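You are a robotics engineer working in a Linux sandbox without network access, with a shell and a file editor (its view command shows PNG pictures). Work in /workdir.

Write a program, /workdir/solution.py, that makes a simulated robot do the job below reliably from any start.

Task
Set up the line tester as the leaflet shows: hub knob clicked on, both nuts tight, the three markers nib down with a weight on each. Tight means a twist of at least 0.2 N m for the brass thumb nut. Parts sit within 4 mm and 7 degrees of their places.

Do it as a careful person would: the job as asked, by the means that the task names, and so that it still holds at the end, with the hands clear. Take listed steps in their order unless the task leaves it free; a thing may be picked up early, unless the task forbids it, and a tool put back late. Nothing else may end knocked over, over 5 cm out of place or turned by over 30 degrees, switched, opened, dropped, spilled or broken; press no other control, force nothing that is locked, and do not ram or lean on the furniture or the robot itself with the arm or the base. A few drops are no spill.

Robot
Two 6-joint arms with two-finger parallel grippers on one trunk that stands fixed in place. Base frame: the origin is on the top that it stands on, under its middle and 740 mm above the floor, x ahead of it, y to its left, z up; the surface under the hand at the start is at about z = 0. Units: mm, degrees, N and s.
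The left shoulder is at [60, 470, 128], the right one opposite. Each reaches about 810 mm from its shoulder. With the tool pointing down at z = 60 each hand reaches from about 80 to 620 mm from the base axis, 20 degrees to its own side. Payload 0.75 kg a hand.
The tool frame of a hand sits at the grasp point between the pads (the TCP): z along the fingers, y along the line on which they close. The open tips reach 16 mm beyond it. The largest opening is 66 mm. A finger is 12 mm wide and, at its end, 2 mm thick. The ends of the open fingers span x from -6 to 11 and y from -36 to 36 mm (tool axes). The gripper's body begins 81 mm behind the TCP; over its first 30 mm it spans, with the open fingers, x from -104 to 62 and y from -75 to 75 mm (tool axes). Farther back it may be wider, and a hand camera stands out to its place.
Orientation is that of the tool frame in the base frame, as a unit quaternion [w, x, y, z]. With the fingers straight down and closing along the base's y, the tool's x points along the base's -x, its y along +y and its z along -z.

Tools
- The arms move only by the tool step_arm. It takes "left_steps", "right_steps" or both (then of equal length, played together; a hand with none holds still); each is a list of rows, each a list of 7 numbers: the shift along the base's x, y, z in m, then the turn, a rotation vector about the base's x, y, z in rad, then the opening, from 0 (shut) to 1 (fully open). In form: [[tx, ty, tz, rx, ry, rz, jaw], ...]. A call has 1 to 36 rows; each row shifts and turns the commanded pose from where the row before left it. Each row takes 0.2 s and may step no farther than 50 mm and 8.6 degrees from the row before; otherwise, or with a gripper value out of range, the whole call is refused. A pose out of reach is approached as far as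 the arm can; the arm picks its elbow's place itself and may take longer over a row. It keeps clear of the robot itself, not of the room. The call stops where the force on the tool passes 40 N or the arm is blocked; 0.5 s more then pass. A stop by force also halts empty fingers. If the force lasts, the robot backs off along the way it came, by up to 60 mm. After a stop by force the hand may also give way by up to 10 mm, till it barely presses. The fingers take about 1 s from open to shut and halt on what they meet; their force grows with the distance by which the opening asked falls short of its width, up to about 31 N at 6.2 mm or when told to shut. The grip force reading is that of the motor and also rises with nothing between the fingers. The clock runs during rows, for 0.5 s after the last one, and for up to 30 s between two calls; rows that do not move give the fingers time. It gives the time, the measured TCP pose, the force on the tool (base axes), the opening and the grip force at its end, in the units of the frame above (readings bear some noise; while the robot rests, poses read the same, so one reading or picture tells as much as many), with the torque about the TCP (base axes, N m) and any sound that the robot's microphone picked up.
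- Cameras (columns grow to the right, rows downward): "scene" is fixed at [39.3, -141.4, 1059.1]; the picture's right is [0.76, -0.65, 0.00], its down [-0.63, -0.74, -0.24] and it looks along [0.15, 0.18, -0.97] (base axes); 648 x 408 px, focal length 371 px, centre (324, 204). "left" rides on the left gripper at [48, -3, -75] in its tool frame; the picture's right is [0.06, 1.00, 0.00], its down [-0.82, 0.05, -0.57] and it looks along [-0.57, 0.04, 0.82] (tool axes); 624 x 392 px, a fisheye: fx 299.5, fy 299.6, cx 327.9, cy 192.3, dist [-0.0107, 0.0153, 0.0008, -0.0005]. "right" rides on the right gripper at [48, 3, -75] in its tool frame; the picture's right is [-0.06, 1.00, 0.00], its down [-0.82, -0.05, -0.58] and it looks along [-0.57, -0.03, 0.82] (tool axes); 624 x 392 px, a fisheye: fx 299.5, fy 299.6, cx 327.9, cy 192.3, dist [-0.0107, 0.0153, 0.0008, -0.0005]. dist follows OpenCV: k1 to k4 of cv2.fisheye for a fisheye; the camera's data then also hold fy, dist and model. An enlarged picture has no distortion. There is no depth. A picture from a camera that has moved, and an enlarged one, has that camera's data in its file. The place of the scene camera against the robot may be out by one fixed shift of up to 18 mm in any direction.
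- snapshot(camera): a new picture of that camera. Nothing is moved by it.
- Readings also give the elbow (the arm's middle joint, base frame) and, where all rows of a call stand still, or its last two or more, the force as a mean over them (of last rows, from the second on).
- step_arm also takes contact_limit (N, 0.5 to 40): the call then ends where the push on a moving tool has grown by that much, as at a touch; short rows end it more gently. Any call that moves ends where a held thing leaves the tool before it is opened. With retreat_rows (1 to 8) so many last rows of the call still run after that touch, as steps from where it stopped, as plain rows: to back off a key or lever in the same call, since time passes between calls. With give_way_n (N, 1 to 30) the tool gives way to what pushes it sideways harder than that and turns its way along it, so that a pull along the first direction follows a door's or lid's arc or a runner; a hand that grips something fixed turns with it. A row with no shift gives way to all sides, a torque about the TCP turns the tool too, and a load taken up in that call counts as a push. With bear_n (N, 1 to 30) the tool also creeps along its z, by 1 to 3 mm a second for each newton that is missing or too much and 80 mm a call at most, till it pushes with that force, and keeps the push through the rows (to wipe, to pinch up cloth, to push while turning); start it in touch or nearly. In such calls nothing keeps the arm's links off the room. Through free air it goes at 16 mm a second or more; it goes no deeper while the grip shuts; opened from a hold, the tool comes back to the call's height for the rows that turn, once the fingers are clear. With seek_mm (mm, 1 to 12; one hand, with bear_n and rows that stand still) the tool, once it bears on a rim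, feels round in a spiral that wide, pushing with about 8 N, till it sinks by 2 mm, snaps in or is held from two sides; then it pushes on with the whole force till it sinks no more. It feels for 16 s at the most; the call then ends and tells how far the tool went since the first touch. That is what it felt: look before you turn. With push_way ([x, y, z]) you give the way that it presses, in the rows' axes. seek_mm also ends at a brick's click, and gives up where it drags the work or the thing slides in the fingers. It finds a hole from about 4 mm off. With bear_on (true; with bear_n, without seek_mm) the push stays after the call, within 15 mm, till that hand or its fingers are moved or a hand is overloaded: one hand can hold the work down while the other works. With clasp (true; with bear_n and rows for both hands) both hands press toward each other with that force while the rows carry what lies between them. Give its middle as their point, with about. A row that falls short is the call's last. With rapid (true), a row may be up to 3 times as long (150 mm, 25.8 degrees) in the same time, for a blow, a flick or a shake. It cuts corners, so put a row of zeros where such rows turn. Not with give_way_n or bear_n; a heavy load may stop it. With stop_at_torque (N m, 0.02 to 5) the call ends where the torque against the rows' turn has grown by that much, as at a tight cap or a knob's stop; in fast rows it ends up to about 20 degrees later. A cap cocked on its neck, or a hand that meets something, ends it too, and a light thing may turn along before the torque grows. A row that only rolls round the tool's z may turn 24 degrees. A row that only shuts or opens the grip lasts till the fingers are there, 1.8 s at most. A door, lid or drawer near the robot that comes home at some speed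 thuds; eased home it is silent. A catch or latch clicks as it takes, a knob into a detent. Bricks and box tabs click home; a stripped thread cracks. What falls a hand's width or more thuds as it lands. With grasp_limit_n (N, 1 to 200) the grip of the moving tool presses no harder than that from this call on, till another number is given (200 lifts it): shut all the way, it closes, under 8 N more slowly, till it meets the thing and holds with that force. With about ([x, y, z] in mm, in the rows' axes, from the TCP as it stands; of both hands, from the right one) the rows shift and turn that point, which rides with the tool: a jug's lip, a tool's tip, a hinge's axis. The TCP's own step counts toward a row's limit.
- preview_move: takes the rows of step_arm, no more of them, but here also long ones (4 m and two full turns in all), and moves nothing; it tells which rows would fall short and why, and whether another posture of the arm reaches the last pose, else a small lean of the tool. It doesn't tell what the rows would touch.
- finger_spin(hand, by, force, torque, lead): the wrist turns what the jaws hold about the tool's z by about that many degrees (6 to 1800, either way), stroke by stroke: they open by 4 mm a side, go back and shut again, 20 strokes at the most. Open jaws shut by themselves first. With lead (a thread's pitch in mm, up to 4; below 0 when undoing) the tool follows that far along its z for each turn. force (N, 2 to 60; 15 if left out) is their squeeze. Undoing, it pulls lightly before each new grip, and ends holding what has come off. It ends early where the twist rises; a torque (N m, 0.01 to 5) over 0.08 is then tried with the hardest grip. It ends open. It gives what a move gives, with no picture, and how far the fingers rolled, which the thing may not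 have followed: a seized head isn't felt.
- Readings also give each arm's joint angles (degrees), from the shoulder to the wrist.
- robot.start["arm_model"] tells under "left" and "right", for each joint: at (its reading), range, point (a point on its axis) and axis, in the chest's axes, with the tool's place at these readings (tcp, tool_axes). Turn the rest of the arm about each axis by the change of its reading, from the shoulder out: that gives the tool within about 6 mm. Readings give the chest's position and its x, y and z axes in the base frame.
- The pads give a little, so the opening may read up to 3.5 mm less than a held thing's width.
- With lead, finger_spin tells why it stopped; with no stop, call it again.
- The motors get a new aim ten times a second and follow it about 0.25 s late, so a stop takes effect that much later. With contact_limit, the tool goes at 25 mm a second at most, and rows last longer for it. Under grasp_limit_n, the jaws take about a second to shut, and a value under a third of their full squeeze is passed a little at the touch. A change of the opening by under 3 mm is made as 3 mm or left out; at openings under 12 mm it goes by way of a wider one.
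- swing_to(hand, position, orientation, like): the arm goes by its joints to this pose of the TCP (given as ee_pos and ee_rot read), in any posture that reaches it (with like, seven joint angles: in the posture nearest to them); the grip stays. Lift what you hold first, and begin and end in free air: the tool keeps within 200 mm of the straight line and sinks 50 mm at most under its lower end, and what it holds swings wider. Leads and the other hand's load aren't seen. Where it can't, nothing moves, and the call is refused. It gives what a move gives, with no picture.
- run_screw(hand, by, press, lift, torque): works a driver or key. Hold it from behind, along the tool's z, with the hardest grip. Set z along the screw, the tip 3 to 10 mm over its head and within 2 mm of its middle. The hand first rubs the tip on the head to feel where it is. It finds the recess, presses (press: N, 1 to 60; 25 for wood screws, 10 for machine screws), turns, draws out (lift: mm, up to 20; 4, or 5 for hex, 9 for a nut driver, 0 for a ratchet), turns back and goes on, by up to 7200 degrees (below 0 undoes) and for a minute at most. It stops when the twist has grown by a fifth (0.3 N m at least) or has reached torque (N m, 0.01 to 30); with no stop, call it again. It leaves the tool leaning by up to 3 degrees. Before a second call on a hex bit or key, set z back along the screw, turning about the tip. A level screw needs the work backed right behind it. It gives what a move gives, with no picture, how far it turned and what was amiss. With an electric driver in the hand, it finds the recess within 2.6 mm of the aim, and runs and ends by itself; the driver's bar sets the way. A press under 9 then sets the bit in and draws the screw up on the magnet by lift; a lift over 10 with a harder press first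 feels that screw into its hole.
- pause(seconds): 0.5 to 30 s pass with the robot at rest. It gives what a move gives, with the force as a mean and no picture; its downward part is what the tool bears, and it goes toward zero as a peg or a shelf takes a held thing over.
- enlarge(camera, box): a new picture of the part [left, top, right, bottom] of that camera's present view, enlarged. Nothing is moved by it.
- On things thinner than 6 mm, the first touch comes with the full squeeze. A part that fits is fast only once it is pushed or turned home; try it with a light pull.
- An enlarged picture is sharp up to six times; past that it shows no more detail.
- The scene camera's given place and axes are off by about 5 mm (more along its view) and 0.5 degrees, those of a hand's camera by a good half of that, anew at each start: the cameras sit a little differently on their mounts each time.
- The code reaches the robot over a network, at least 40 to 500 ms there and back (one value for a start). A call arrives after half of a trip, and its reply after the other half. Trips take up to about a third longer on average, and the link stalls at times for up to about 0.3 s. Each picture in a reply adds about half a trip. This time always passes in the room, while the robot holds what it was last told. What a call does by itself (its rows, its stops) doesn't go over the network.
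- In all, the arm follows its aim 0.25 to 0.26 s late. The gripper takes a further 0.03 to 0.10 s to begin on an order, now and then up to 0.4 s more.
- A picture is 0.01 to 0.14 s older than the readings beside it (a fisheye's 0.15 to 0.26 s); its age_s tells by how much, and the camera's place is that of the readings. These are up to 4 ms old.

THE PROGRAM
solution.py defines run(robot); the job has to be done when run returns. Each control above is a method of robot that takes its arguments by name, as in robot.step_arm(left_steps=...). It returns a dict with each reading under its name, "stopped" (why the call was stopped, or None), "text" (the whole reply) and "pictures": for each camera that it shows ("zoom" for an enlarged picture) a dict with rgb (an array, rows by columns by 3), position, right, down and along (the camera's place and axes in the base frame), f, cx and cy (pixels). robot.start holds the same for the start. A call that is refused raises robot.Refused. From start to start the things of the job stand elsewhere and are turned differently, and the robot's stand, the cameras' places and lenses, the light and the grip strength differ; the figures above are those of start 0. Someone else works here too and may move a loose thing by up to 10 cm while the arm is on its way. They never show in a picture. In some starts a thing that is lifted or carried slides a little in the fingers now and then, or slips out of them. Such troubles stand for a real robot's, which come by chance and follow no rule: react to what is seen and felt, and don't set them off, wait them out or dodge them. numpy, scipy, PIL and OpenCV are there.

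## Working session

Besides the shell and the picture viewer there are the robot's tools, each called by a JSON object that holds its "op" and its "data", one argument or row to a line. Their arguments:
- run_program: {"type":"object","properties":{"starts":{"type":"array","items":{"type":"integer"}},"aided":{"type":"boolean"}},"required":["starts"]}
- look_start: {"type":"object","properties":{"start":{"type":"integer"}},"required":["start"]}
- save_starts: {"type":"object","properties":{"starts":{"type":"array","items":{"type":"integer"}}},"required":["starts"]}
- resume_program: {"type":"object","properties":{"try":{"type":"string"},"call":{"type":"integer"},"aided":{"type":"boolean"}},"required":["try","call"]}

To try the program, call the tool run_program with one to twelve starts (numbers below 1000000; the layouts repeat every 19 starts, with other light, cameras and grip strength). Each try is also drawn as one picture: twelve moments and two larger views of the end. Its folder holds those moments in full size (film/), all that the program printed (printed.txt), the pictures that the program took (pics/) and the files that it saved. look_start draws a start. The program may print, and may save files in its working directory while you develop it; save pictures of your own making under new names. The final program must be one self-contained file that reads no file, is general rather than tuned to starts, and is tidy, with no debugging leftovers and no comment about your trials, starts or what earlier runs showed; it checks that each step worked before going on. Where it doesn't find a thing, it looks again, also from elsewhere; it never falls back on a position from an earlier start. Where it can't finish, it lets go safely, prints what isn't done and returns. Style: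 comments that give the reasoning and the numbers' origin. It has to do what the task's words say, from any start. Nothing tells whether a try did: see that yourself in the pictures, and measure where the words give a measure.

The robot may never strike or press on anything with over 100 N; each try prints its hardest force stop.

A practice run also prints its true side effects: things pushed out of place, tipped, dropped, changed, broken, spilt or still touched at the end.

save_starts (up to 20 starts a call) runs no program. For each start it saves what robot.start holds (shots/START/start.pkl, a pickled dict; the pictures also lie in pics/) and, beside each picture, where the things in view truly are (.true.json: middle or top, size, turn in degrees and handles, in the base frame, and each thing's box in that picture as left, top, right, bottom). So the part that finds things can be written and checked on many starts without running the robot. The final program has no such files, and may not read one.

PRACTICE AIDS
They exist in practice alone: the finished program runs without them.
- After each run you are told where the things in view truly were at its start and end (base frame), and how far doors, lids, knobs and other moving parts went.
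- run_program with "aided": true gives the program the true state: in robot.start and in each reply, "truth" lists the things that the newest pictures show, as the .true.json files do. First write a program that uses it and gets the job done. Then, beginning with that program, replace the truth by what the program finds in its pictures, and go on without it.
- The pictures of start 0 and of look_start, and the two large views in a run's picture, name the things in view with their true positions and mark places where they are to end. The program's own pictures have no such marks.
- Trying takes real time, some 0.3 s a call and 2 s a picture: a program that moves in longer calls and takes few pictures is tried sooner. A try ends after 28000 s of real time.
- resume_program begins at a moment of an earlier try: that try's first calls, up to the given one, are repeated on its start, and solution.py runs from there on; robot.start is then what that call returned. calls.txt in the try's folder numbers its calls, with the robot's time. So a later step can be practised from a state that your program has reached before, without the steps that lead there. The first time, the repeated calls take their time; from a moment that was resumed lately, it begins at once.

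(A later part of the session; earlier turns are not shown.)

```bash
cd /workdir && cat src/70_job.py
```

```text
# ---------------------------------------------------------------------------
# Handling: taking a part, and putting it on. Each is measured in the hand's own camera just before
# the last few cm, so that the arm's errors cancel.
# ---------------------------------------------------------------------------

STROKE = 165 * DEG  # the last joint stops at 175 degrees either way
# Readings of twist, in N m: the 0.2 asked for plus the wrist's friction of 0.04, and the most that a weak grip bears.
TIGHT, AMPLE = 0.24, 0.29


class Fitter:
    def __init__(self, bench):
        self.bench, self.planner = bench, Planner(bench)

    def go_to(self, hand, tool, like=Hand.REST):
        self.bench.rest(self.bench.other(hand))
        self.bench.travel(hand, hand.joints_for(tool, like))

    def best_hand(self, part, hold):
        """The hand that has the easier way to hold a part so where it is, and its tool's pose."""
        (_, tool), hand = min(((self.planner.station(hand, part, part.T, hold, 35, 2), hand) for hand in self.bench.hands),
                              key=lambda entry: entry[0][0])
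        if tool is None:
            raise Trouble(f'no way to the {part.name}')
        return hand, tool

    def settle(self, hand, tool, within, point=PAD, tries=6, run_up=12):
        """Brings the tool down to a pose until a point of it is within so many mm, sideways."""
        for k in range(tries):
            hand.approach(tool, run_up)
            miss = apply(hand.T, point) - apply(tool, point)
            if length(miss[:2]) < within * (1 + k / 8) and abs(miss[2]) < 2:
                break

    def measure(self, hand, part, mm=3, up=np.inf):
        """Fits a resting part in a fresh close-up. Where it is, 70 % or more of its edges show.

        One picture tells the distance only by the part's size, so its height may be held to within up mm.
        """
        believed, level = part.T, part.centre[2]
        view = hand.look(part.centre, 55 + part.size)
        fit = refit(part, view, self.bench.things(part), leeway(part, mm))
        sight, change = part.centre - view.eye, part.centre[2] - level
        part.T = pose(sight / sight[2] * (np.clip(change, -up, up) - change)) @ part.T if fit.share >= 0.4 else believed
        return fit.share >= 0.4

    def check_grip(self, hand, part=None):
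        """The pads give, so the opening reads up to 3.5 mm less than the part's width."""
        part = part or hand.part
        if not max(part.width - 8, 0.5) < hand.width < part.width + 3:
            raise Trouble(f'the {part.name} is not squarely in the fingers')

    def measure_hold(self, hand):
        """Fits the part between the fingers: it can slide along the pads and swivel between them."""
        self.check_grip(hand)
        part = hand.part
        view = hand.look(apply(hand.T @ hand.hold, part.middle), 45 + part.size)
        x, y, z = hand.T[:3, :3].T
        pad = apply(hand.T, PAD)
        moves = freedom([3 * x, 0.5 * y, 3 * z], np.array([0.5 * x, 5 * y, 0.5 * z]) * DEG)
        moves[:, :3] += np.cross(moves[:, 3:], part.centre - pad)
        believed, best = part.T, 0.4
        for swivel in (0, 15, -15, 30, -30, 45, -45, 60, -60):
            part.T = twist(np.r_[0, 0, 0, swivel * DEG * y], pad) @ believed
            share = refit(part, view, self.bench.things(part), moves).share - 0.1 * bool(swivel)
            if share > best:
                best, hand.hold = share, inv(hand.T) @ part.T
            if best > 0.6:
                break
        part.T = hand.T @ hand.hold

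    def over(self, part, tool):
        """How far the tool must rise for the fingertips to be level with the part's top."""
        return apply(part.T, part.corners)[:, 2].max() - apply(tool, PAD)[2] + 9

    def grip(self, hand, part, tool):
        grip, over = inv(part.T) @ tool, self.over(part, tool)
        hand.jaw = min(OPEN, part.width + SPARE)
        self.go_to(hand, shift(z=over + 20) @ tool)
        if not self.measure(hand, part, up=3 if self.bench.locate(hand) else 7):
            raise Trouble(f'the {part.name} is not where it was')
        tool = part.T @ grip
        self.settle(hand, shift(z=over + 3) @ tool, 1.2)
        hand.glide(tool)
        miss = hand.T[:3, 3] - tool[:3, 3]
        if length(miss) > 7:
            raise Trouble(f'something is in the way beside the {part.name}')
        if length(miss[:2]) > 1.4 or abs(miss[2]) > 2:
            self.settle(hand, tool, 1.4, tries=3)
        hand.set_jaw(0)
        self.check_grip(hand, part)
        hand.part, hand.hold, hand.source, hand.taken_at = part, inv(hand.T) @ part.T, part.T, tool
        # The pads centre the part, and square its axis (the bridge's length) to themselves.
        middle, axis = apply(hand.hold, part.middle), hand.hold[:3, 1 if part.kind is BRIDGE else 2]
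        hand.hold = twist(np.r_[-middle * Y, rotvec(align(axis, axis * [1, 0, 1]))], middle) @ hand.hold

    def pick(self, hand, part, tool):
        self.grip(hand, part, tool)
        hand.glide(shift(z=self.bench.rise(part)) @ hand.taken_at, still=3)
        if (hand.aim - hand.T)[2, 3] > 15:  # friction and the heaviest part leave it 11 mm behind
            hand.glide(hand.taken_at)
            hand.part = None
            raise Trouble(f'the {part.name} is held fast')
        self.measure_hold(hand)

    def lower(self, hand, tool, depth, point):
        """Lowers the last depth mm to a pose. Where the part stands on a rim, it is led round in small circles.

        The arm is soft, 0.45 N a mm, so a command 3 to 20 mm too deep is a light push.
        """
        for level in [level for level in (depth - 8, depth - 26) if level > 5] + [-3]:
            hand.glide(shift(z=level) @ tool, 6)
            for radius in (1, 1.9, 2.8, None):
                if (apply(hand.T, point) - apply(tool, point))[2] < max(level, -0.5) + 4:
                    break
                if radius is None:
                    return False
                turns = np.arange(1, 12) * np.pi / 4
                hand.follow([hand.joints_for(shift(radius * np.cos(a), radius * np.sin(a), level) @ tool)
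                             for a in turns] + [hand.joints_for(shift(z=level) @ tool)])
        return True

    def hover(self, hand, tool, mouth, rise):
        """A pose above tool, drawn aside so that the camera sees the mouth past the part, 11 degrees off the tool's axis."""
        above = shift(z=rise) @ tool
        x, _, z = apply(inv(above), mouth) - hand.mount[:3, 3]
        aside = pose(np.clip(x + 0.19 * z, -26, 0) * unit(tool[:3, 0] * [1, 1, 0])) @ above
        q = hand.calibration.joints_for(aside)
        return aside if hand.part.size < 40 and hand.kinematics.room(q) > 2 and self.bench.clearance(hand, q) > 10 else above

    def put(self, hand, place, depth=0, host=None):
        """Lowers the held part to a place, of which the last depth mm are on or in the host."""
        part, mouth = hand.part, apply(place, depth * Z)
        for _ in range(3):
            for slack in (1, 3, 6):
                tool = self.planner.station(hand, part, place, hand.hold, depth + 15, slack)[1]
                if tool is not None:
                    break
            else:
                raise Trouble(f'the {part.name} sits too far askew in the fingers')
            aim = tool @ hand.hold
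            self.go_to(hand, self.hover(hand, tool, mouth, depth + 20))
            self.bench.locate(hand)
            self.measure_hold(hand)
            if host:
                before = host.T
                self.measure(hand, host, 1.5)
                aim, host.T = pose(apply(host.T @ inv(before), mouth) - mouth) @ aim, before
            tool, foot = aim @ inv(hand.hold), hand.hold[:3, 3]
            hand.approach(shift(z=depth + 10) @ tool)
            if not depth:
                return hand.glide(shift(z=-3) @ tool, 6)
            self.settle(hand, shift(z=depth + 4) @ tool, 0.6, foot)
            if self.lower(hand, tool, depth, foot):
                return
            hand.glide(shift(z=depth + 20) @ tool)
        raise Trouble(f'the {part.name} does not go down onto its place')

    def let_go(self, hand):
        """Opens, rises clear, and looks where the part has come to rest."""
        part, hand.part = hand.part, None
        part.T = hand.T @ hand.hold
        hand.set_jaw(part.width + SPARE)
        hand.glide(shift(z=self.over(part, hand.T) + 20) @ hand.aim, still=3)
        if not self.measure(hand, part):
            raise Trouble(f'the {part.name} is not where it was put')
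        self.bench.ground(part, 8)

    def straighten(self, hand, seat):
        """A marker leans in its bush by up to 4 mm at the top. Led by its weight, just off it, it comes upright."""
        self.settle(hand, pose(seat[:3, 3] + 1.5 * Z - (hand.aim @ hand.hold)[:3, 3]) @ hand.aim, 0.7, hand.hold[:3, 3], run_up=3)

    def press_home(self, knob):
        """Presses on the knob's top with the shut fingers; gripped by its sides, it slides in them first."""
        hold = pose(TIP, ry(np.pi)) @ shift(z=-knob.height)
        for force in (27, 30, 30):
            if any(hand.snaps for hand in self.bench.hands):
                return
            hand, tool = self.best_hand(knob, hold)
            self.go_to(hand, shift(z=25) @ tool)
            hand.set_jaw(0)
            self.settle(hand, shift(z=5) @ tool, 2, TIP)
            hand.glide(shift(z=-2) @ tool, 3)
            hand.play([np.zeros(6)] * 25, bear_n=force, push_way=[0, 0, -1])
            hand.lose_track()
            hand.get_in_step()
            hand.glide(shift(z=25) @ tool)
            hand.set_jaw(knob.width + SPARE)
            if not self.measure(hand, knob):
                raise Trouble('the hub knob is not on the hub')
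        if not any(hand.snaps for hand in self.bench.hands):
            print('hub knob: no click was heard, but it has borne 30 N, and a push fit takes 25 N at the most')

    def grip_anew(self, hand, nut, off):
        """Lets go of a nut, turns the wrist back, and takes the nut again so far off the wrist's axis."""
        hand.set_jaw(NUT.width + SPARE)
        hand.get_in_step()
        hand.roll(-STROKE - hand.wanted[5], still=2)
        self.measure(hand, nut, 1.5, up=1)
        tool = pose(nut.T[:3, 3], align(hand.aim[:3, 2], -Z) @ hand.aim[:3, :3]) @ shift(-off, 0, -PAD[2] - NUT.grips[0])
        miss = (hand.T - tool)[:3, 3]
        if length(miss[:2]) > 1.2 or abs(miss[2]) > 2:
            self.settle(hand, tool, 1.2)
        hand.slacken()
        hand.set_jaw(0)
        self.check_grip(hand, nut)

    def wring(self, hand):
        """Adds a little turn at a time, till the twist is ample or the nut rolls off the pads. Returns the most it came to."""
        width, most = hand.width, 0
        for _ in range(12):
            hand.roll((1.5 if hand.twist > 0.12 else 3) * DEG, still=3)  # the wrist winds up by 0.13 N m a degree
            most = max(most, hand.twist)
            if most > AMPLE or hand.width < width - 1.5:
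                break
        return most

    def tighten(self, hand, seat, height):
        """Runs the held nut down that height in strokes of the wrist, slowly at the end, and twists it tight."""
        nut, hand.part, enough = hand.part, None, AMPLE  # from here on it hangs on its post, whatever happens
        nut.T = seat
        for _ in range(20):
            before = hand.q[5]
            runs = hand.roll(STROKE - before, 15 if height > 1.3 * PITCH else 5, stop_at_torque=0.17)
            height -= (hand.q[5] - before) / (2 * np.pi) * PITCH
            nut.T = shift(*nut.T[:2, 3], seat[2, 3] + max(height, 0))
            if not runs:
                self.grip_anew(hand, nut, PAD[0])
                if self.wring(hand) > enough:
                    break
                enough = max(enough - 0.02, TIGHT)
            self.grip_anew(hand, nut, 0)
        else:
            raise Trouble('the nut does not get tight')
        hand.part, hand.hold = nut, inv(hand.T) @ nut.T

    def pick_card(self, hand, card, hold, tool):
        """Pinches the rim from above at a slant, and lets the card tip into line with the pads as it rises."""
        back = backward(tool)
        hand.jaw = CARD_TAKE
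        self.go_to(hand, pose(26 * back + 25 * Z) @ tool, hand.LEVEL)
        self.bench.locate(hand)
        grip = inv(card.T) @ tool
        if not self.measure(hand, card):
            raise Trouble('the card is not where it was')
        tool = card.T @ grip
        self.settle(hand, pose(22 * back) @ tool, 2)
        hand.glide(tool, 5)
        hand.set_jaw(0)
        hand.part, hand.hold, hand.source, hand.taken_at = card, hold, card.T, tool
        pad, pivot = apply(tool, PAD), card.centre - STAND_RADIUS * back
        tip = rotvec(align(card.T[:3, 2], (tool @ hold)[:3, 2]))
        arc = [pose(pivot - pad + rot(share * tip) @ (pad - pivot)) @ tool for share in eased(10)]
        hand.follow([hand.joints_for(T) for T in arc], 0)
        hand.glide(shift(z=25) @ arc[-1])
        self.check_grip(hand)

    def watch_card(self, hand, watcher):
        """The holding hand's camera sees the card edge on, so the other hand looks for it."""
        self.check_grip(hand)
        card = hand.part
        card.T = hand.T @ hand.hold
        view = watcher.look(card.centre, 115)
        view.screens.append(hand.body())
        if refit(card, view, self.bench.things(card), any_way(4, 1.5)).share < 0.4:
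            raise Trouble('the card does not show where the fingers should have it')
        hand.hold = inv(hand.T) @ card.T

    def thread_card(self, hand, watcher, aim):
        """Lowers the tilted card till its far rim lies on the turntable, and draws its hole against the hub."""
        for _ in range(5):
            self.watch_card(hand, watcher)
            self.settle(hand, shift(z=10) @ aim @ inv(hand.hold), 0.6, hand.hold[:3, 3])
            self.watch_card(hand, watcher)
            tool = aim @ inv(hand.hold)
            hand.glide(shift(z=-1) @ tool, 4, 2)
            self.watch_card(hand, watcher)
            miss = (hand.part.T - aim)[:3, 3]
            if length(miss[:2]) < 1.5 and miss[2] < 2.5:  # the hole's play and the hub's bevel make 2 mm
                return hand.glide(pose(1.2 * backward(tool) - 2 * Z) @ tool, 1, 2)
        raise Trouble('the card does not go over the hub')

    def card_has_sunk(self, watcher, card, back):
        """Whether the near rim has followed the lower finger down, or the card hangs on the hub's top."""
        held, fits = card.T, []
        for tip in (0, 4, 7.5, 11):
            card.T = twist(np.r_[0, 0, 0, tip * DEG * np.cross(Z, back)], (held[:3, 3] - 78 * back) * [1, 1, 0] + 37 * Z) @ held
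            view = fits[0][2] if fits else watcher.look(card.centre, 115)
            view.screens = [watcher.body(), self.bench.other(watcher).body()]
            fits.append((refit(card, view, self.bench.things(card), any_way(2, 1.5)).share, card.T, view))
        card.T = max(fits, key=lambda fit: fit[0])[1]
        return card.T[2, 3] < min(held[2, 3] - 4, 53)

    def put_card(self, hand, seat):
        """Threads the card over the hub, lets the near rim down by opening, and draws the finger out from under it."""
        bench, card, watcher = self.bench, hand.part, self.bench.other(hand)
        tool = self.planner.card_place(hand, seat, hand.hold, [card], 2)[1]
        if tool is None:
            raise Trouble('no room for the hand beside the turntable')
        aim = tool @ hand.hold
        self.go_to(hand, shift(z=25) @ tool, hand.LEVEL)
        card.T = hand.T @ hand.hold
        post = bench.vantage(watcher, aim[:3, 3], 260, (85, 78, 71, 64, 57, 50))
        if post is None:
            raise Trouble('no place from which to watch the card')
        watcher.jaw = OPEN
        bench.travel(watcher, post)
        bench.locate(watcher)
        for _ in range(4):
            self.thread_card(hand, watcher, aim)
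            for opening in (14, CARD_LEAVE):
                hand.set_jaw(opening)
            if self.card_has_sunk(watcher, card, backward(tool)):
                break
            hand.set_jaw(0)
        else:
            raise Trouble('the card hangs on the hub')
        hand.part, card.T = None, seat
        hand.glide(pose(26 * backward(tool)) @ hand.aim, 4, 3)
        if not self.measure(watcher, card):
            raise Trouble('the card does not lie on the turntable')

    def set_aside(self, hand):
        """Sets the held part down where that is easiest: where it came from, or on a free spot."""
        part = hand.part
        places = [hand.source] + self.planner.free_places(part, part.kind not in FLAT)
        place = min(places, key=lambda T: self.planner.station(hand, part, T, hand.hold, 35)[0] + 3 * (T is not hand.source))
        rise = self.bench.rise(part.at(place))
        self.put(hand, place, rise - 20 if rise > 40 else 0)
        self.let_go(hand)

    def take_back(self, hand):
        """Undoes the pick without measuring; the arm is soft enough for a part that has slid."""
        like = hand.LEVEL if hand.part.kind is CARD else hand.REST
        self.go_to(hand, shift(z=self.bench.rise(hand.part.at(hand.source)) + 25) @ hand.taken_at, like)
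        hand.glide(hand.taken_at, 5)

    def free(self, hand):
        """Empties a hand without dropping anything, and takes it out of the way."""
        for way in (self.set_aside, self.take_back):
            if hand.part and (way == self.take_back if hand.part.kind is CARD else hand.width > 2):
                with contextlib.suppress(Trouble):
                    way(hand)
        hand.part = None
        if not hand.jaw:
            hand.set_jaw(hand.width + SPARE)
        for step in [26 * backward(hand.T)] * int(abs(hand.T[2, 1]) > 0.5) + [40 * Z] * int(hand.T[2, 3] < 220):
            with contextlib.suppress(Trouble):
                hand.glide(pose(step) @ hand.aim)
        self.bench.rest(hand)
```

```bash
cd /workdir && cat src/60_plan.py src/30_kit.py
```

```text
# ---------------------------------------------------------------------------
# Planning: which hand takes a part, how, and where it is set down in between.
# ---------------------------------------------------------------------------

SPARE = 10  # the jaws open this much wider than a part: five times the hand's error on each side
# The card is wider than the jaws, so it is pinched 7 mm inside its rim. The jaws come on at one
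# opening, and let it down onto the turntable at another, the widest that clears the turntable.
CARD_GRIP, CARD_TAKE, CARD_LEAVE = 73, 22, 40


@functools.lru_cache(None)
def holds(kind):
    """Poses of a part in the tool's frame: its axis crosses the pads, at every 10 degrees."""
    spins = (90, -90) if kind is BRIDGE else (0,)
    return [pose(PAD * (Z if kind is NUT and not pitch else 1), ry((180 + pitch) * DEG) @ rz(spin * DEG)) @ shift(z=-grip)
            for pitch in range(0, 360, 10) for grip in kind.grips for spin in spins]


def rim_grip(side, pitch=0):
    """The tool's pose on the card's rim, pointing at its middle, with the camera on one side."""
    return pose((-CARD_GRIP, 0, 1), ry((90 + pitch) * DEG) @ rz(side * 90 * DEG)) @ pose(-PAD)


def backward(tool):
    """The level direction in which a slanting tool is drawn back."""
    return -unit(tool[:3, 2] * [1, 1, 0])


class Planner:
    def __init__(self, bench):
        self.bench = bench
        self.failed = []  # tool poses at which something went wrong

    def reach(self, hand, tools, near, slack=0):
        """The cost of keeping near the joints' stops or a failed pose along these poses, and their postures."""
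        postures = []
        for tool in tools:
            near = hand.calibration.joints_for(tool, near, 1)
            postures.append(near)
            if hand.kinematics.room(near) < 3 - slack:
                return np.inf, None
        room = min(map(hand.kinematics.room, postures))
        shunned = sum(np.exp(-length(difference(tools[0], T) / (50, 50, 150, 0.5, 0.5, 0.5)) ** 2) for T in self.failed)
        return 4 * np.exp(-room / 6) + 0.1 * (abs(near[3]) + abs(near[5])) + 3 * shunned, postures

    def squeeze(self, hand, q, offsets, opening, obstacles, slack):
        """The cost of coming near to things, with the hand in a posture and shifted from there."""
        points, room = hand.skin(q, opening)
        gaps = self.bench.gaps(np.vstack([points + offset for offset in offsets]), np.tile(room, len(offsets)), obstacles)
        return 3 * np.exp(-gaps / 2.5).sum() if gaps.min() > 0.4 - slack else np.inf

    def roomiest(self, hand, options, *setting):
        """The cost and tool pose of the best option: (cost so far, posture, tool pose, offsets on its way in)."""
        best = np.inf, None
        for cost, q, tool, offsets in sorted(options, key=lambda option: option[0]):
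            if cost + 0.4 < best[0] and cost + self.squeeze(hand, q, offsets[:1], *setting) < best[0]:
                cost += self.squeeze(hand, q, offsets, *setting)
                best = min(best, (cost, tool), key=lambda entry: entry[0])
        return best

    def station(self, hand, part, T, hold, rise, slack=0):
        """The best turn about a part's axis from which to hold it at T: the cost and the tool's pose.

        slack (mm, and degrees at the joints) is given up once the part is held, since no hold is quite as planned.
        """
        options = []
        for spin in range(0, 1 if part.kind is BRIDGE else 360, 15):
            tool = T @ pose(axes=rz(spin * DEG)) @ inv(hold)
            if tool[2, 2] < 0.04 * slack - 0.42 and abs(tool[2, 1]) < 0.3:
                cost, postures = self.reach(hand, (tool, shift(z=rise) @ tool), hand.REST, slack)
                # A steep tool is steadier, and a camera that looks down sees more of the board.
                cost += 2.5 * (1 + tool[2, 2]) + 3 * abs(tool[2, 1]) + 1 + (tool @ hand.mount)[2, 2]
                if postures:
                    options.append((cost, postures[0], tool, np.outer((0, 14, 30), Z)))
        obstacles = self.bench.things(part) + self.bench.furniture + [part.at(T)]
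        return self.roomiest(hand, options, part.width + SPARE, obstacles, slack)

    def card_station(self, hand, T, grips, opening, left_out, slack=0):
        """The best side from which to hold the card at T, in one of these grips."""
        options = []
        for heading, (rank, grip) in itertools.product(range(0, 360, 6), enumerate(grips)):
            tool = T @ pose(axes=rz(heading * DEG)) @ grip
            back = backward(tool)
            offsets = [-3 * Z, 15 * back, 30 * back, 25 * Z]
            cost, postures = self.reach(hand, (tool, pose(30 * back) @ tool, shift(z=70) @ tool), hand.LEVEL, slack)
            if postures:
                options.append((cost + 1.2 * rank, postures[0], tool, offsets))
        obstacles = [body for body in self.bench.things() + self.bench.furniture if body not in left_out]
        return self.roomiest(hand, options, opening, obstacles, slack)

    def card_place(self, hand, seat, hold, left_out, slack=0):
        """The fingers' rail reaches 75 mm under the card, so the card goes on tilted, far rim first."""
        grips = [pose((0, 0, 80 * np.sin(tilt * DEG)), ry(tilt * DEG)) @ inv(hold) for tilt in (10.5, 12, 13.5, 15)]
        return self.card_station(hand, seat, grips, CARD_LEAVE, left_out, slack)

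    def card_leg(self, card, seat, left_out=()):
        """Cost, hand, hold and the tool's pose at the pick."""
        legs = []
        for hand, side in itertools.product(self.bench.hands, (-1, 1)):
            grips, hold = [rim_grip(side, pitch) for pitch in (14, 24, 28, 32, 36)], inv(rim_grip(side))
            cost, tool = self.card_station(hand, card.T, grips, CARD_TAKE, [card, *left_out])
            if tool is not None:
                legs.append((cost + self.card_place(hand, seat, hold, [card, *left_out])[0], hand, hold, tool))
        return min(legs, key=lambda leg: leg[0], default=(np.inf,))

    def stations(self, part, T, rise, only=None, slack=0):
        """For each hand and hold with which a part can be had at T, the cost and the tool's pose."""
        keys = only or itertools.product(self.bench.hands, range(len(holds(part.kind))))
        found = {(hand, k): self.station(hand, part, T, holds(part.kind)[k], rise, slack) for hand, k in keys}
        return {key: entry for key, entry in found.items() if entry[1] is not None}

    def free_spots(self, part, wishes):
        """For each wished point, a level and roomy place near it."""
        bench = self.bench
        spots = apply(bench.frame, list(itertools.product(range(-240, 130, 12), range(-432, 433, 12), [0])))
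        rim = circle(part.size + 10, 0, 8)[0]
        around = np.array([bench.heights(spots + step, bench.landmarks + bench.holders[:len(HOLDERS)]) for step in rim])
        spots = (spots + around[0][:, None] * Z)[(np.ptp(around, axis=0) < 1) & (around[0] < BOARD_TOP + 1)]
        room = np.min([body.distance(spots + 15 * Z) for body in bench.things(part)[2:] + bench.furniture[1:]], axis=0)
        spots, room = spots[room > part.size + 10], np.minimum(room[room > part.size + 10], 55 + part.size)
        best = {np.argmax(room - 0.2 * np.linalg.norm(spots - wish, axis=1)) for wish in wishes if len(spots)}
        return spots[list(best)]

    def free_places(self, part, lying):
        """Poses in which a part could be set down, near where it is or where both arms reach."""
        stances = [(0, 0)] * (part.kind not in MARKERS.values()) + [(90, heading) for heading in range(0, 360, 45)] * lying
        wishes = [part.centre, *(np.array([260, y, 0]) for y in (0, -110, 110))]
        return [resting(part.kind, tilt * DEG, heading * DEG, spot)
                for spot in self.free_spots(part, wishes) for tilt, heading in stances]

    def first_leg(self, part, seat, rise, slack=0):
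        """Cost, hand, hold, the tool's pose at the pick, and the part's next place on its way to the seat.

        A part that neither hand can take there in one hold is set down on the way, standing or
        lying, and taken anew: that passes it to the other hand, or turns it over.
        """
        toppled = bool(part.T[2, 2] < 0.5)
        starts = [part.T] + [end_for_end(part).T] * (part.kind in (RING, SLEEVE) and toppled)
        only = [(hand, 0) for hand in self.bench.hands] if part.kind is NUT else None  # spun about the tool's z
        picks = [self.stations(part, T, self.bench.rise(part), slack=slack) for T in starts]
        onward = [(0, seat, self.stations(part, seat, rise, only, slack))]

        def best_leg(*places):
            legs = [(4 + rest + cost + there[key][0], key[0], holds(part.kind)[key[1]], tool, T)
                    for stations in places for rest, T, there in onward
                    for key, (cost, tool) in stations.items() if key in there]
            return min(legs, key=lambda leg: leg[0], default=(np.inf,))

        if best_leg(*picks)[0] > 10 + min((cost for stations in picks for cost, _ in stations.values()), default=np.inf):
            stops = [(T, self.stations(part, T, 35)) for T in self.free_places(part, toppled)]
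            for _ in range(2):
                onward = onward[:1] + [(best_leg(stations)[0], T, stations) for T, stations in stops]
        return best_leg(*picks)
# ---------------------------------------------------------------------------
# The kit. Its sizes were measured in close-ups, to about 0.3 mm. The tester's frame lies on the
# bench under the spindle, with the coloured dots toward -x. A part's frame lies in the middle of
# its foot, with z up as the leaflet has it mounted.
# ---------------------------------------------------------------------------

BOARD_TOP, PLATE_TOP, SPINDLE_TOP, POST_TOP = 9, 21, 41, 109
POSTS, HOLES, DOT_X = (-114, 114), (74, 34, -55), -86
STAND_RADIUS = 30
BLOCK_HOLES = [(-91, y, 13) for y in (215, 275, 335)]
PITCH, THREAD = 1.25, 7.6  # M8; a nut slides down its post to this far over the bridge

BOARD = Body([Box((-179.7, -380, 0), (139.7, 380, BOARD_TOP))])
PLATE = Body([Box((-94.6, -134.7, BOARD_TOP), (94.6, 134.7, PLATE_TOP)),
              Drum(4, PLATE_TOP, SPINDLE_TOP, (0, 1.5), foot_seen=False),
              *[Drum(4, PLATE_TOP, POST_TOP, (0, 1), (0, y), foot_seen=False) for y in POSTS],
              *[Mark(5.3, PLATE_TOP, at=(DOT_X, y)) for y in HOLES]])
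HOLDERS = [Body([Box((-107, 198, BOARD_TOP), (-73, 352, 64), seen=False)]),  # the markers' block
           Body([Drum(STAND_RADIUS, BOARD_TOP, 39, at=(50, -270), seen=False),  # the card's stand and its peg
                 Drum(6, 39, 47, at=(50, -270), seen=False)]),
           Body([Box((-176, y - 7, BOARD_TOP), (-124, y + 7, 19), seen=False) for y in (-70, 70)])]  # bridge rests
CLOTH = [(28, -444), (8, -444), (-45, -492), (-45, -640), (15, -700), (100, -560), (85, -482)]
KEEP_OFF = [Body([Hull([(x, y, z) for x, y in CLOTH for z in (0, 15)] + [*circle(50, 50, 8, (15, -550))[0]]),
                  Box((-110, -645, 0), (-45, -484, 30), seen=False)]),
            Body([Hull([(x, y, z) for x, z in ((163, 0), (298, 282), (330, 0)) for y in (-20, 412)])])]  # leaflet

# How a part may be found resting: (tilt of its axis in degrees, height over what is under it,
# number of headings to try). 26 degrees is a part with one side on the board's edge.
STANDS = [(0, 0, 1)]
TUMBLES = [(0, 0, 1), (26, 0, 8), (90, 0, 16), (180, 0, 1)]


class Kind(Body):
    """A sort of part. It is gripped across width, at one of the heights in grips."""

    def __init__(self, name, colour, shapes, width, grips, stances, seldom=(), count=1):
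        super().__init__(shapes)
        self.name, self.colour, self.count = name, colour, count
        self.width, self.grips, self.stances, self.seldom = width, grips, stances, seldom
        self.height, self.middle = self.corners[:, 2].max(), self.middle * Z
        self.kind, self.mounted, self.evidence = self, False, 0.0


RING = Kind('bearing ring', 'yellow', [Drum(16, 0, 8), Mark(4.5, 8, 1, 1), Mark(4.5, 0, -1, 1)],
            32, (8, 9.5), [(0, 0, 1), (26, 0, 12)], [(50, 0, 12), (90, 0, 16)])
TURNTABLE = Kind('turntable', 'grey', [Drum(85, 0, 8), Drum(8, 8, 30, (0, 1.5), foot_seen=False)],
                 16, (19,), STANDS, [(5, 0, 12), (10, 0, 12)])
CARD = Kind('card', 'grey', [Drum(80, 0, 2), Mark(8.75, 2)],
            2, (), [(0, 30, 1)], [(0, 0, 1), (8, 0, 12), (16, 0, 12)])
KNOB = Kind('hub knob', 'red', [Drum(14, 0, 24, (0, 1.5)), Mark(8.2, 0, -1, 1)], 28, (14,), TUMBLES)
SLEEVE = Kind('sleeve', 'grey', [Drum(10, 0, 58, side=0.7), Mark(4.5, 58, 1, 1), Mark(4.5, 0, -1, 1)],
              20, (44, 30), [(0, 0, 1), (90, 0, 15)], [(78, 0, 24)], count=2)
BRIDGE = Kind('bridge', 'yellow', [Box((-20, -130, 0), (20, 130, 12)),
                                   *[Mark(11.9, 12, 1, 1, (0, y)) for y in HOLES],
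                                   *[Mark(4.75, 12, 1, 1, (0, y)) for y in POSTS]],
              40, (5,), [(0, 10, 1)], [(0, 0, 120), (0, 10, 120)])
NUT = Kind('nut', 'yellow', [Drum(12.75, 4, 15.2), Drum(8.2, 0, 4), Mark(4.3, 15.2), Mark(4.3, 0, -1)],
           26, (10, 13, 6.5), TUMBLES, count=2)
BUSH = Kind('bush', 'grey', [Drum(15, 12, 28), Drum(11.5, 0, 12), Mark(8.5, 28, 1, 2), Mark(8.5, 0, -1)],
            30, (23, 20, 16), TUMBLES, count=3)
MARKERS = {colour: Kind(name + ' marker', colour, [Drum(8, 122, 138, (0, 1)), Drum(8, 18, 122), Drum(3, 0, 18, seen=False)],
                        16, (120,), [(0, 4, 1)], [(90, 0, 60), (82, 0, 60)])
           for name, colour in (('black', 'grey'), ('blue', 'blue'), ('red', 'red'))}
WEIGHT = Kind('weight', 'grey', [Drum(12.5, 13, 22, (0, 1.5), side=FAINT), Drum(12.5, 0, 13, side=FAINT),
                                 Mark(8.4, 0, -1, 1)], 25, (12,), TUMBLES, count=3)
FLAT = [TURNTABLE, CARD, BRIDGE]  # others may come to lie on these
SMALL = [RING, KNOB, SLEEVE, NUT, BUSH, *MARKERS.values(), WEIGHT]


@functools.lru_cache(None)
def surface(kind):
    """Points all over a part, near enough to each other that no post passes between them."""
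    axes = (np.linspace(a, b, int((b - a) / 7) + 2) for a, b in zip(kind.corners.min(0), kind.corners.max(0)))
    grid = np.array(list(itertools.product(*axes)))
    return np.vstack([kind.corners, grid[kind.distance(grid) < 0.1]])
```

```bash
cd /workdir && cat src/50_bench.py
```

```text
# ---------------------------------------------------------------------------
# The bench: what stands where, and the ways of the hands over it.
# ---------------------------------------------------------------------------

ODD_POSTURES = 1.2  # mm by which close-ups disagree, since they are taken with the wrist far round


class Bench:
    def __init__(self, robot):
        self.robot = robot
        self.hands = [Hand(robot, side) for side in ('right', 'left')]
        self.frame = None  # the tester's pose at the start
        self.scene = self.correction = None  # the fixed camera's view, and how far it is from its given place
        self.landmarks, self.holders, self.parts = [], [], []
        self.feared = []  # where missing parts may be; the hands keep clear of these too
        self.dots = collections.Counter()  # how often each hole's dot was seen in each colour
        self.chance = np.random.default_rng(0)  # so that a second search looks from other places
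        # The top itself, the mast over the base frame's origin, and the arms' feet with the room that the robot keeps round them.
        self.furniture = [Body([Box((-300, -900, -200), (900, 900, 0))]), Body([Drum(52, 0, 60), Drum(35, 60, 700)])]
        self.furniture += [Body([Drum(110, 0, 120), Drum(70, 120, 170)], pose(hand.kinematics.shoulder * [1, 1, 0]))
                           for hand in self.hands]

    @property
    def plate(self):
        return self.landmarks[1]

    def things(self, but=None):
        return [body for body in self.landmarks + self.holders + self.parts if body is not but]

    def other(self, hand):
        return self.hands[hand is self.hands[0]]

    def gaps(self, points, room, obstacles):
        """The least distance from the points to each obstacle that is within 30 mm or so."""
        gaps = [30.0]
        for body in obstacles:
            near = np.linalg.norm(points - body.centre, axis=1) < body.size + room + 30
            if near.any():
                gaps.append((body.distance(points[near]) - room[near]).min())
        return np.array(gaps)

    def clearance(self, hand, q):
        points, room = hand.skin(q, hand.width if hand.part else max(hand.jaw, hand.width))
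        if hand.part:
            load = apply(hand.calibration.true_pose(q) @ hand.hold, surface(hand.part.kind))
            points, room = np.vstack([points, load]), np.r_[room, np.zeros(len(load))]
        other = self.other(hand)
        obstacles = self.things(hand.part) + self.feared + self.furniture + [other.body(), *other.links()]
        return self.gaps(points, room, obstacles).min()

    def raised(self, hand, q, level):
        """The posture with the tool lifted to that level, and drawn in as far as reach demands."""
        T = hand.calibration.true_pose(q)
        if T[2, 3] < level:
            inward = unit((hand.kinematics.shoulder - T[:3, 3]) * [1, 1, 0])
            for pull in range(0, 200, 15):
                lifted = hand.calibration.joints_for(pose(pull * inward + (level - T[2, 3]) * Z) @ T, q, 1)
                if hand.kinematics.room(lifted) > 2:
                    return lifted
            return q - np.array([0, (level - T[2, 3]) / 400, 0, 0, 0, 0])
        return q

    def route(self, hand, goal):
        """The lowest way to a posture that keeps 20 mm from everything (less near its ends), and its shortfall."""
        ends = [(hand.calibration.true_pose(q)[:3, 3], self.clearance(hand, q)) for q in (hand.wanted, goal)]
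        # Where no height is free, the arm folds up for the swing, which takes it past the mast and the leaflet.
        folded = [np.r_[q[0], (hand.REST if q[4] > 0 else hand.LEVEL)[1:]] for q in (hand.wanted, goal)]
        detours = [(level, []) for level in (0, 110, 150, 190, 230, 270, 320, 370)]
        detours += itertools.product((0, 200, 300), (folded[:1], folded[1:], folded))
        best = None
        for level, via in detours:
            stops = [hand.wanted, self.raised(hand, hand.wanted, level), *via, self.raised(hand, goal, level), goal]
            way = [q for a, b in zip(stops, stops[1:]) for q in hand.swing(a, b)] or [goal]
            short = 0
            for q in way:
                here = hand.calibration.true_pose(q)[:3, 3]
                wanted = min(20, *(gap - 2 + 0.1 * length(here - end) for end, gap in ends))
                short = max(short, wanted - self.clearance(hand, q))
                if best and short >= best[1]:
                    break
            else:
                best = way, short
            if short == 0:
                break
        return best

    def travel(self, hand, goal):
        hand.get_in_step()
        if goal[4] * hand.wanted[4] < 0:  # rows cannot be trusted through a straight wrist
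            this, that = (hand.REST, hand.LEVEL) if goal[4] < 0 else (hand.LEVEL, hand.REST)
            self.travel(hand, this)
            if not hand.swing_to(that):
                raise Trouble(f'the {hand.side} wrist does not bend over')
        way, short = self.route(hand, goal)
        if short > 10:
            raise NoWay(f'no free way for the {hand.side} arm')
        hand.trim = hand.trim / 2
        hand.follow(way, 3)

    def rest(self, hand):
        if length(hand.wanted - hand.REST) > 0.05:
            self.travel(hand, hand.REST)

    def register(self, view, doubt):
        """Moves a view to where the board and the base plate fit it. Returns the fit."""
        given, fits = view.T, []
        points, tangents = visible_edges(view, self.landmarks, self.holders + self.parts)
        if len(points) < 25:
            return None
        about, moves = doubt
        miss = np.sqrt(sum(np.mean(np.sum((view.project(apply(twist(move, about), points))
                                           - view.project(points)) ** 2, axis=1)) for move in moves))
        starts = search_turn(view, points, tangents, min(10, 3 * miss / view.f / DEG)) if miss > 6 else []
        screens = view.screens
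        for start in [np.eye(4), *starts]:
            motion = start
            for blur in (np.clip(2 * miss, 2.5, 7), 2):
                view.T, view.screens = inv(motion) @ given, [body.at(inv(motion) @ body.T) for body in screens]
                sight = (view, *visible_edges(view, self.landmarks, self.holders + self.parts, margin=1))
                fit = Fit([sight], 3 * moves, about, blur)
                motion = motion @ fit.motion
            surprise = length(np.linalg.solve(moves.T, difference(motion @ pose(about), pose(about)))) ** 2
            fits.append((fit, motion, surprise))
        # A shadow can pass for the board's edge, so a large correction needs many edges behind it.
        fit, motion, surprise = max(fits, key=lambda entry: entry[0].hits.sum() - entry[2] / 2)
        if fit.share < 0.4 or fit.hits.sum() < 20 + surprise:
            fit, motion = None, np.eye(4)
        view.T, view.screens = inv(motion) @ given, [body.at(inv(motion) @ body.T) for body in screens]
        return fit

    def locate(self, hand):
        """Learns from the tester in a wide picture where the hand truly is. Returns whether it could."""
        view = hand.picture(AHEAD, 0.95)
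        view.screens.append(self.other(hand).body())
        fit = self.register(view, (hand.T[:3, 3], hand.calibration.doubt(hand.q)))
        if fit:
            hand.calibration.learn(hand.q, view.T @ inv(hand.mount), (1 + 300 / fit.hits.sum()) * fit.spread)
        return fit is not None

    def find_tester(self, view):
        """Tries the board and the plate in every place within reach, facing the robot within 40 degrees."""
        edges = [line_ for body in (BOARD, PLATE) for line_ in body.shapes[0].edges(None, body.size / 16)]
        points, tangents = map(np.vstack, zip(*edges))
        maps = edge_maps(view, max(3, 11 * view.f / length(view.eye - 350 * X)))
        places = np.stack(np.meshgrid(np.arange(180, 560, 7), np.arange(-300, 300, 7), [0]), -1).reshape(-1, 1, 3)
        found = []
        for yaw in np.arange(-40, 40.1, 1.25) * DEG:
            score = edge_scores(view, maps, *view.normals(places + points @ rz(yaw).T, tangents @ rz(yaw).T)).mean(1)
            found.append((score.max(), pose(places[score.argmax(), 0], rz(yaw))))
        fits = []
        for _, frame in sorted(found, key=lambda entry: -entry[0])[:5]:
            sight = (view, *visible_edges(view, [BOARD.at(frame), PLATE.at(frame)], spacing=4))
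            fit = Fit([sight], freedom(np.eye(3) * 15, np.diag([0.7, 0.7, 2]) * DEG), frame[:3, 3], 3)
            moved = fit.motion @ frame
            fits.append((fit.share, pose(moved[:3, 3] * [1, 1, 0], rz(np.arctan2(moved[1, 0], moved[0, 0])))))
        share, frame = max(fits, key=lambda entry: entry[0])
        if share > 0.45:
            self.frame, self.landmarks = frame, [BOARD.at(frame), PLATE.at(frame)]
            self.holders = [body.at(frame) for body in HOLDERS + KEEP_OFF]
        return share > 0.45

    def overview(self):
        view = View(self.robot.snapshot(camera='scene')['pictures']['scene'])
        view.screens = self.arms()
        return view

    def look_for_tester(self):
        """With the arms at rest, then swung out of the picture, then swung in so that their cameras help."""
        for outward in (0, 50, -50):
            for hand, side in zip(self.hands, (-1, 1)):
                self.travel(hand, hand.REST + [side * outward * DEG, 0, 0, 0, 0, 0])
            views = [self.overview()] + [hand.picture(AHEAD, 0.95) for hand in self.hands if outward < 0]
            if any(map(self.find_tester, views)):
                return
        raise Trouble('the tester is not to be seen')

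    def vantage(self, hand, point, distance, slopes, swerve=0):
        """A posture from which the camera sees a point clear of the fingers, at the first slope that allows it."""
        toward = point - hand.kinematics.shoulder
        heading = rz(np.arctan2(toward[1], toward[0]) + swerve * DEG)
        for slope in slopes:
            eye = point - distance * (heading @ ry((90 + slope) * DEG))[:, 2]
            axes = heading @ ry((103 + slope) * DEG)
            q = hand.calibration.joints_for(pose(eye - axes @ hand.mount[:3, 3], axes), rounds=1)
            if eye[0] > 30 and hand.kinematics.room(q) > 5 and self.clearance(hand, q) > 20:
                return q
        return None

    def tour(self, hand, side, distance):
        """Seven postures that between them show one half of the bench best; the first is over the plate."""
        points = apply(self.frame, list(itertools.product(range(-280, 260, 25), range(0, side * 480, side * 25), [25])))
        spots = [(apply(self.frame, (-130, side * 110, 0)), 0)]
        spots += itertools.product(self.chance.choice(points, 30, replace=False), (-80, 0, 80))
        options = []
        for spot, swerve in spots:
            q = self.vantage(hand, spot, distance, (80, 68, 56), swerve)
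            if q is not None:
                camera = hand.calibration.true_pose(q) @ hand.mount
                local = apply(inv(camera), points)
                seen = np.all(np.abs(local[:, :2] - AHEAD[:2] * local[:, 2:]) < (0.95, 0.29) * local[:, 2:], axis=1)
                for body in self.holders:
                    seen[seen] = ~body.hides(points[seen], camera[:3, 3], 8)
                options.append((q, seen))
        # Parts mostly lie on the board or next to it. Each further view of a place is worth a third.
        worth, stops = np.where(self.landmarks[0].distance(points) < 50, 1, 0.4), []
        for k in range(min(7, len(options))):
            q, seen = max(options, key=lambda option: worth @ option[1]) if k else options[0]
            worth = np.where(seen, worth / 3, worth)
            stops.append(q)
        for k in range(1, len(stops)):
            stops[k:] = sorted(stops[k:], key=lambda q: length((q - stops[k - 1]) * [2, 2, 2, 1, 1, 1]))
        return stops

    def arms(self):
        return [body for hand in self.hands for body in (hand.body(), *hand.links())]

    def from_above(self, point, radius):
        """The fixed camera's picture of so many mm round a point, or None if that is out of its view."""
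        half = radius * self.scene.f / apply(inv(self.scene.T), point)[2] * self.scene.size / self.scene.size[1]
        box = np.clip(self.scene.project(point) + [-half, half], 0, self.scene.size)
        if np.any(box[1] - box[0] < 30):
            return None
        view = View(self.robot.enlarge(camera='scene', box=box.astype(int).ravel().tolist())['pictures']['zoom'])
        view.T, view.screens = self.correction @ view.T, self.arms()
        return view

    def scene_views(self):
        self.scene = self.overview()
        given = self.scene.T
        self.register(self.scene, (self.frame[:3, 3], any_way(8, 0.4)))
        self.correction = self.scene.T @ inv(given)
        views = [view for y in (-330, -110, 110, 330) if (view := self.from_above(apply(self.frame, (-20, y, 0)), 210))]
        fit = Fit([(view, *visible_edges(view, self.landmarks, self.holders + self.parts)) for view in views],
                  any_way(4, 0.3), self.frame[:3, 3], 2.5)
        self.correction = inv(fit.motion) @ self.correction
        for view in views:
            view.T = inv(fit.motion) @ view.T
        return views

    def follow_plate(self):
        """The base plate stands loose and slides at about 5 N, with all that is on it."""
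        view, plate = self.from_above(self.plate.centre, 180), self.plate
        sight = (view, *visible_edges(view, [plate], self.things(plate), 4, margin=4))
        fits = [Fit([sight], freedom([5 * X, 5 * Y], [3 * DEG * Z]), plate.centre, blur) for blur in (2, 6, 14)]
        fit = max(fits, key=lambda fit: fit.share)
        if fit.share > 0.5 and fit.count > 60 and np.abs(apply(fit.motion @ plate.T - plate.T, plate.corners)).max() > 0.8:
            for body in [plate, *(part for part in self.parts if part.mounted)]:
                body.T = fit.motion @ body.T
        return fit

    def hand_views(self, hand, postures):
        """From each posture, three pictures side by side."""
        views, hand.jaw = [], OPEN
        for q in postures:
            try:
                self.travel(hand, q)
            except NoWay:
                continue
            if hand.mount is hand.given_mount:
                hand.find_own_fingers()
            self.locate(hand)
            views += [(hand.picture(AHEAD + x * X, 0.37), hand.q) for x in (-0.66, 0, 0.66)]
        for view, q in views:  # by now the arm is better known than it was at the first pictures
            T = hand.calibration.true_pose(q, hand.calibration.lasting_state())
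            view.T, view.screens = T @ hand.mount, [hand.body().at(T)]
        return [view for view, _ in views]

    def heights(self, points, bodies):
        """The top of the highest of these level bodies under each point."""
        top = np.zeros(len(points))
        for body in bodies:
            for shape in body.solids:
                z = shape.hulls[0][:, 2].max()
                over = shape.distance(apply(inv(body.T), points) * [1, 1, 0] + (z - 0.1) * Z) < 0
                top[over] = np.maximum(top[over], body.T[2, 3] + z)
        return top

    def rise(self, part):
        """How far a part is lifted straight up, to come clear of a block or a post that holds it."""
        points = apply(part.T, surface(part.kind))
        fixed = [body for body in self.things(part) if body not in self.parts or body.mounted]
        return max(35, self.heights(points, fixed).max() - points[:, 2].min() + 20)

    def is_borne(self, part):
        """Whether a part could rest so, give or take half the board's thickness: on something, and propped up if it leans."""
        points = apply(part.T, surface(part.kind))
        if min(body.distance(points).min() for body in (self.furniture[0], self.landmarks[0], self.holders[-1])) < -4.4:
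            return False
        gap = np.min([body.distance(points) for body in [self.furniture[0], *self.things(part)]], axis=0)
        return gap.min() < 4.5 and (np.ptp(points[gap < gap.min() + 3.5, 2]) > 5.5 or not 0.12 < abs(part.T[2, 2]) < 0.99)

    def fit_resting(self, part, views, slack):
        fit = fit_part(part, views, self.things(part), leeway(part, 4), max(2.5, 5 * slack), slack)
        if 0.98 < abs(part.T[2, 2]) < 0.9999 and part.size < 40:  # small parts lean by 20 degrees or not at all
            upright = align(part.T[:3, 2], np.sign(part.T[2, 2]) * Z)
            part.T = twist(np.r_[0, 0, 0, rotvec(upright)], part.centre) @ part.T
            fit = fit_part(part, views, self.things(part), leeway(part, 2), 5 * slack, slack)
        self.ground(part)
        return fit

    def ground(self, part, within=4.5):
        """What a small part rests on tells its height better than pictures from above do."""
        gap = apply(part.T, part.corners)[:, 2].min() - self.heights(part.centre[None], self.landmarks)[0]
        if -7 < gap < within and part.size < 40 and not 0.12 < abs(part.T[2, 2]) < 0.99:
            part.T = shift(z=-gap) @ part.T

    def find_parts(self, views, kinds, seldom=False, near=None):
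        """What in the views may be a missing part of these kinds, the likeliest first."""
        kinds = [kind for kind in kinds if self.missing(kind)]
        if not kinds:
            return []
        middle, half = ((-20, 0), (280, 480)) if near is None else (apply(inv(self.frame), near), (36, 36))
        grid = np.stack(np.meshgrid(*(np.arange(m - h, m + h, CELL) for m, h in zip(middle, half)), indexing='ij'), -1)
        cells = apply(self.frame, np.insert(grid, 2, 0, axis=2).reshape(-1, 3))
        level = [part for part in self.parts if part.kind in FLAT]
        tops = cells + (self.heights(cells, self.landmarks + self.holders + level)[:, None] + 14) * Z
        shown = [view.shows(tops, self.things() + self.furniture[1:], border=12) for view in views]
        for view in views:
            view.explain(self.things())
        # Pictures from the same place tell the same, so a cell counts in the one it is most central in.
        off = [np.where(mask, np.abs(view.project(tops) / view.size - 0.5).max(1), 9) for view, mask in zip(views, shown)]
        for (a, view), (b, other) in itertools.permutations(enumerate(views), 2):
            if length(view.eye - other.eye) < 20:
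                shown[a] &= off[a] <= off[b]
        free = np.all([body.distance(tops) > 12 for body in self.holders[len(HOLDERS):] + self.furniture[1:]], axis=0)
        shown = [(mask & free).reshape(grid.shape[:2]) for mask in shown]
        cells[:, 2] = self.heights(cells, self.landmarks + level)
        facing = np.arctan2(self.frame[1, 0], self.frame[0, 0])
        stances = [kind.at(resting(kind, tilt * DEG, facing + 2 * np.pi * k / count, lift * Z)) for kind in kinds
                   for tilt, lift, count in [*kind.stances, *(kind.seldom if seldom else ())] for k in range(count)]
        found = []
        for guess, seen_in in likely_parts(views, stances, cells.reshape(*grid.shape[:2], 3), shown, 9 if near is None else 3):
            for part in look_alikes(guess):
                fit = self.fit_resting(part, seen_in, 0.4 if near is None else ODD_POSTURES)
                part.evidence = fit.evidence / len(seen_in) ** 0.5
                if part.evidence > -8 and self.is_borne(part):
                    found.append(part)
        return sorted(found, key=lambda part: -part.evidence)

    def admit(self, part):
        """Adds a part to the known ones, if one of its kind is missing and its place is free."""
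        points = apply(part.T, surface(part.kind))
        if self.missing(part.kind) and all(other.distance(points).min() > -3 for other in self.parts):
            self.parts.append(part)
        return part in self.parts

    def missing(self, kind):
        return kind.count - sum(part.kind is kind for part in self.parts)

    def survey(self):
        """Finds all loose parts anew, with all three cameras."""
        views = []
        for hand, side in zip(self.hands, (-1, 1)):
            self.rest(self.other(hand))
            views += self.hand_views(hand, self.tour(hand, side, 335))
        self.rest(self.hands[1])
        views += self.scene_views()
        for view, y in itertools.product(views, HOLES):
            dot = apply(self.plate.T, circle(2, PLATE_TOP + 0.5, 8, (DOT_X, y))[0])
            if view.shows(dot, self.things(), 1).all():
                self.dots[y, view.colour(dot)] += 1
        self.identify(views)

    def identify(self, views):
        """Large parts first: what is found no longer distracts from the rest, hence the repeats."""
        former, inspected = [part for part in self.parts if not part.mounted], []
        self.parts = [part for part in self.parts if part.mounted]
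        self.feared = former + [kind.at(self.frame @ pose(hole)) for hole in BLOCK_HOLES for kind in MARKERS.values()]

        def weigh(suspects):
            def is_new(part):
                return all(length(part.centre - spot) > 14 for spot in inspected)
            while admitted := [part for part in suspects if is_new(part) and self.admit(part)]:
                suspects = [part for part in suspects if part not in admitted and len(inspected) < 14]
                # Chance likenesses reach an evidence of about 10; which end is which shows only from near.
                for part in admitted:
                    if part.evidence < 14 or abs(part.T[2, 2]) < 0.99:
                        inspected.append(part.centre)
                        self.inspect(part)

        for kinds, seldom, least in ((FLAT, False, 2), (FLAT, True, 2), (SMALL, False, 6), (SMALL, False, 4)):
            weigh([part for part in self.find_parts(views, kinds, seldom) if part.evidence > least])
        for part in former:
            part.evidence = 0
        weigh(self.feared)
        weigh(self.find_parts(views, SMALL, True))
        self.feared = [part for part in self.feared if self.missing(part.kind) and part not in self.parts]

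    def close_views(self, part):
        """Pictures of a part from three sides, as far apart as the nearer arm can manage."""
        hand = min(self.hands, key=lambda hand: length(hand.kinematics.shoulder - part.centre))
        self.rest(self.other(hand))
        views, ways, hand.jaw = [], [], OPEN
        postures = [self.vantage(hand, part.centre, 190 + part.size, slopes, swerve)
                    for slopes in ((52, 64), (78, 90)) for swerve in range(-105, 106, 35)]
        eyes = [(q, (hand.calibration.true_pose(q) @ hand.mount)[:3, 3]) for q in postures if q is not None]
        eyes = [(q, unit(eye - part.centre)) for q, eye in eyes if not any(
            body.hides(part.centre[None] + 12 * unit(eye - part.centre), eye, 3)[0] for body in self.things(part)[1:])]
        for _ in range(min(3, len(eyes))):
            q, way = max(eyes, key=lambda eye: min([angle(eye[1], way) for way in ways] or [abs(eye[1] @ part.T[:3, 2])]))
            ways.append(way)
            with contextlib.suppress(NoWay):
                self.travel(hand, q)
                self.locate(hand)
                views.append(hand.look(part.centre, 60 + part.size))
        return views

    def confirm(self, part, rises=(0,)):
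        """Whether a close look shows the part within a few mm of its pose, or so much higher. Corrects the pose."""
        views, fits = self.close_views(part), []
        for view in views:
            view.explain(self.things(part))
        for guess in (part.at(shift(z=rise) @ part.T) for rise in rises):
            fits.append((fit_part(guess, views, self.things(part), any_way(2, 2), 7, ODD_POSTURES), guess.T))
        fit, part.T = max(fits, key=lambda entry: entry[0].evidence)
        part.evidence = fit.evidence / 3 ** 0.5
        return part.evidence > 10

    def inspect(self, part):
        """Looks closely at a doubtful part, and puts in its place what is truly there, if anything."""
        views = self.close_views(part)
        if views:
            self.parts.remove(part)
            found = self.find_parts(views, FLAT if part.kind in FLAT else SMALL, True, part.centre)
            any(self.admit(other) for other in found if other.evidence > 10)
```

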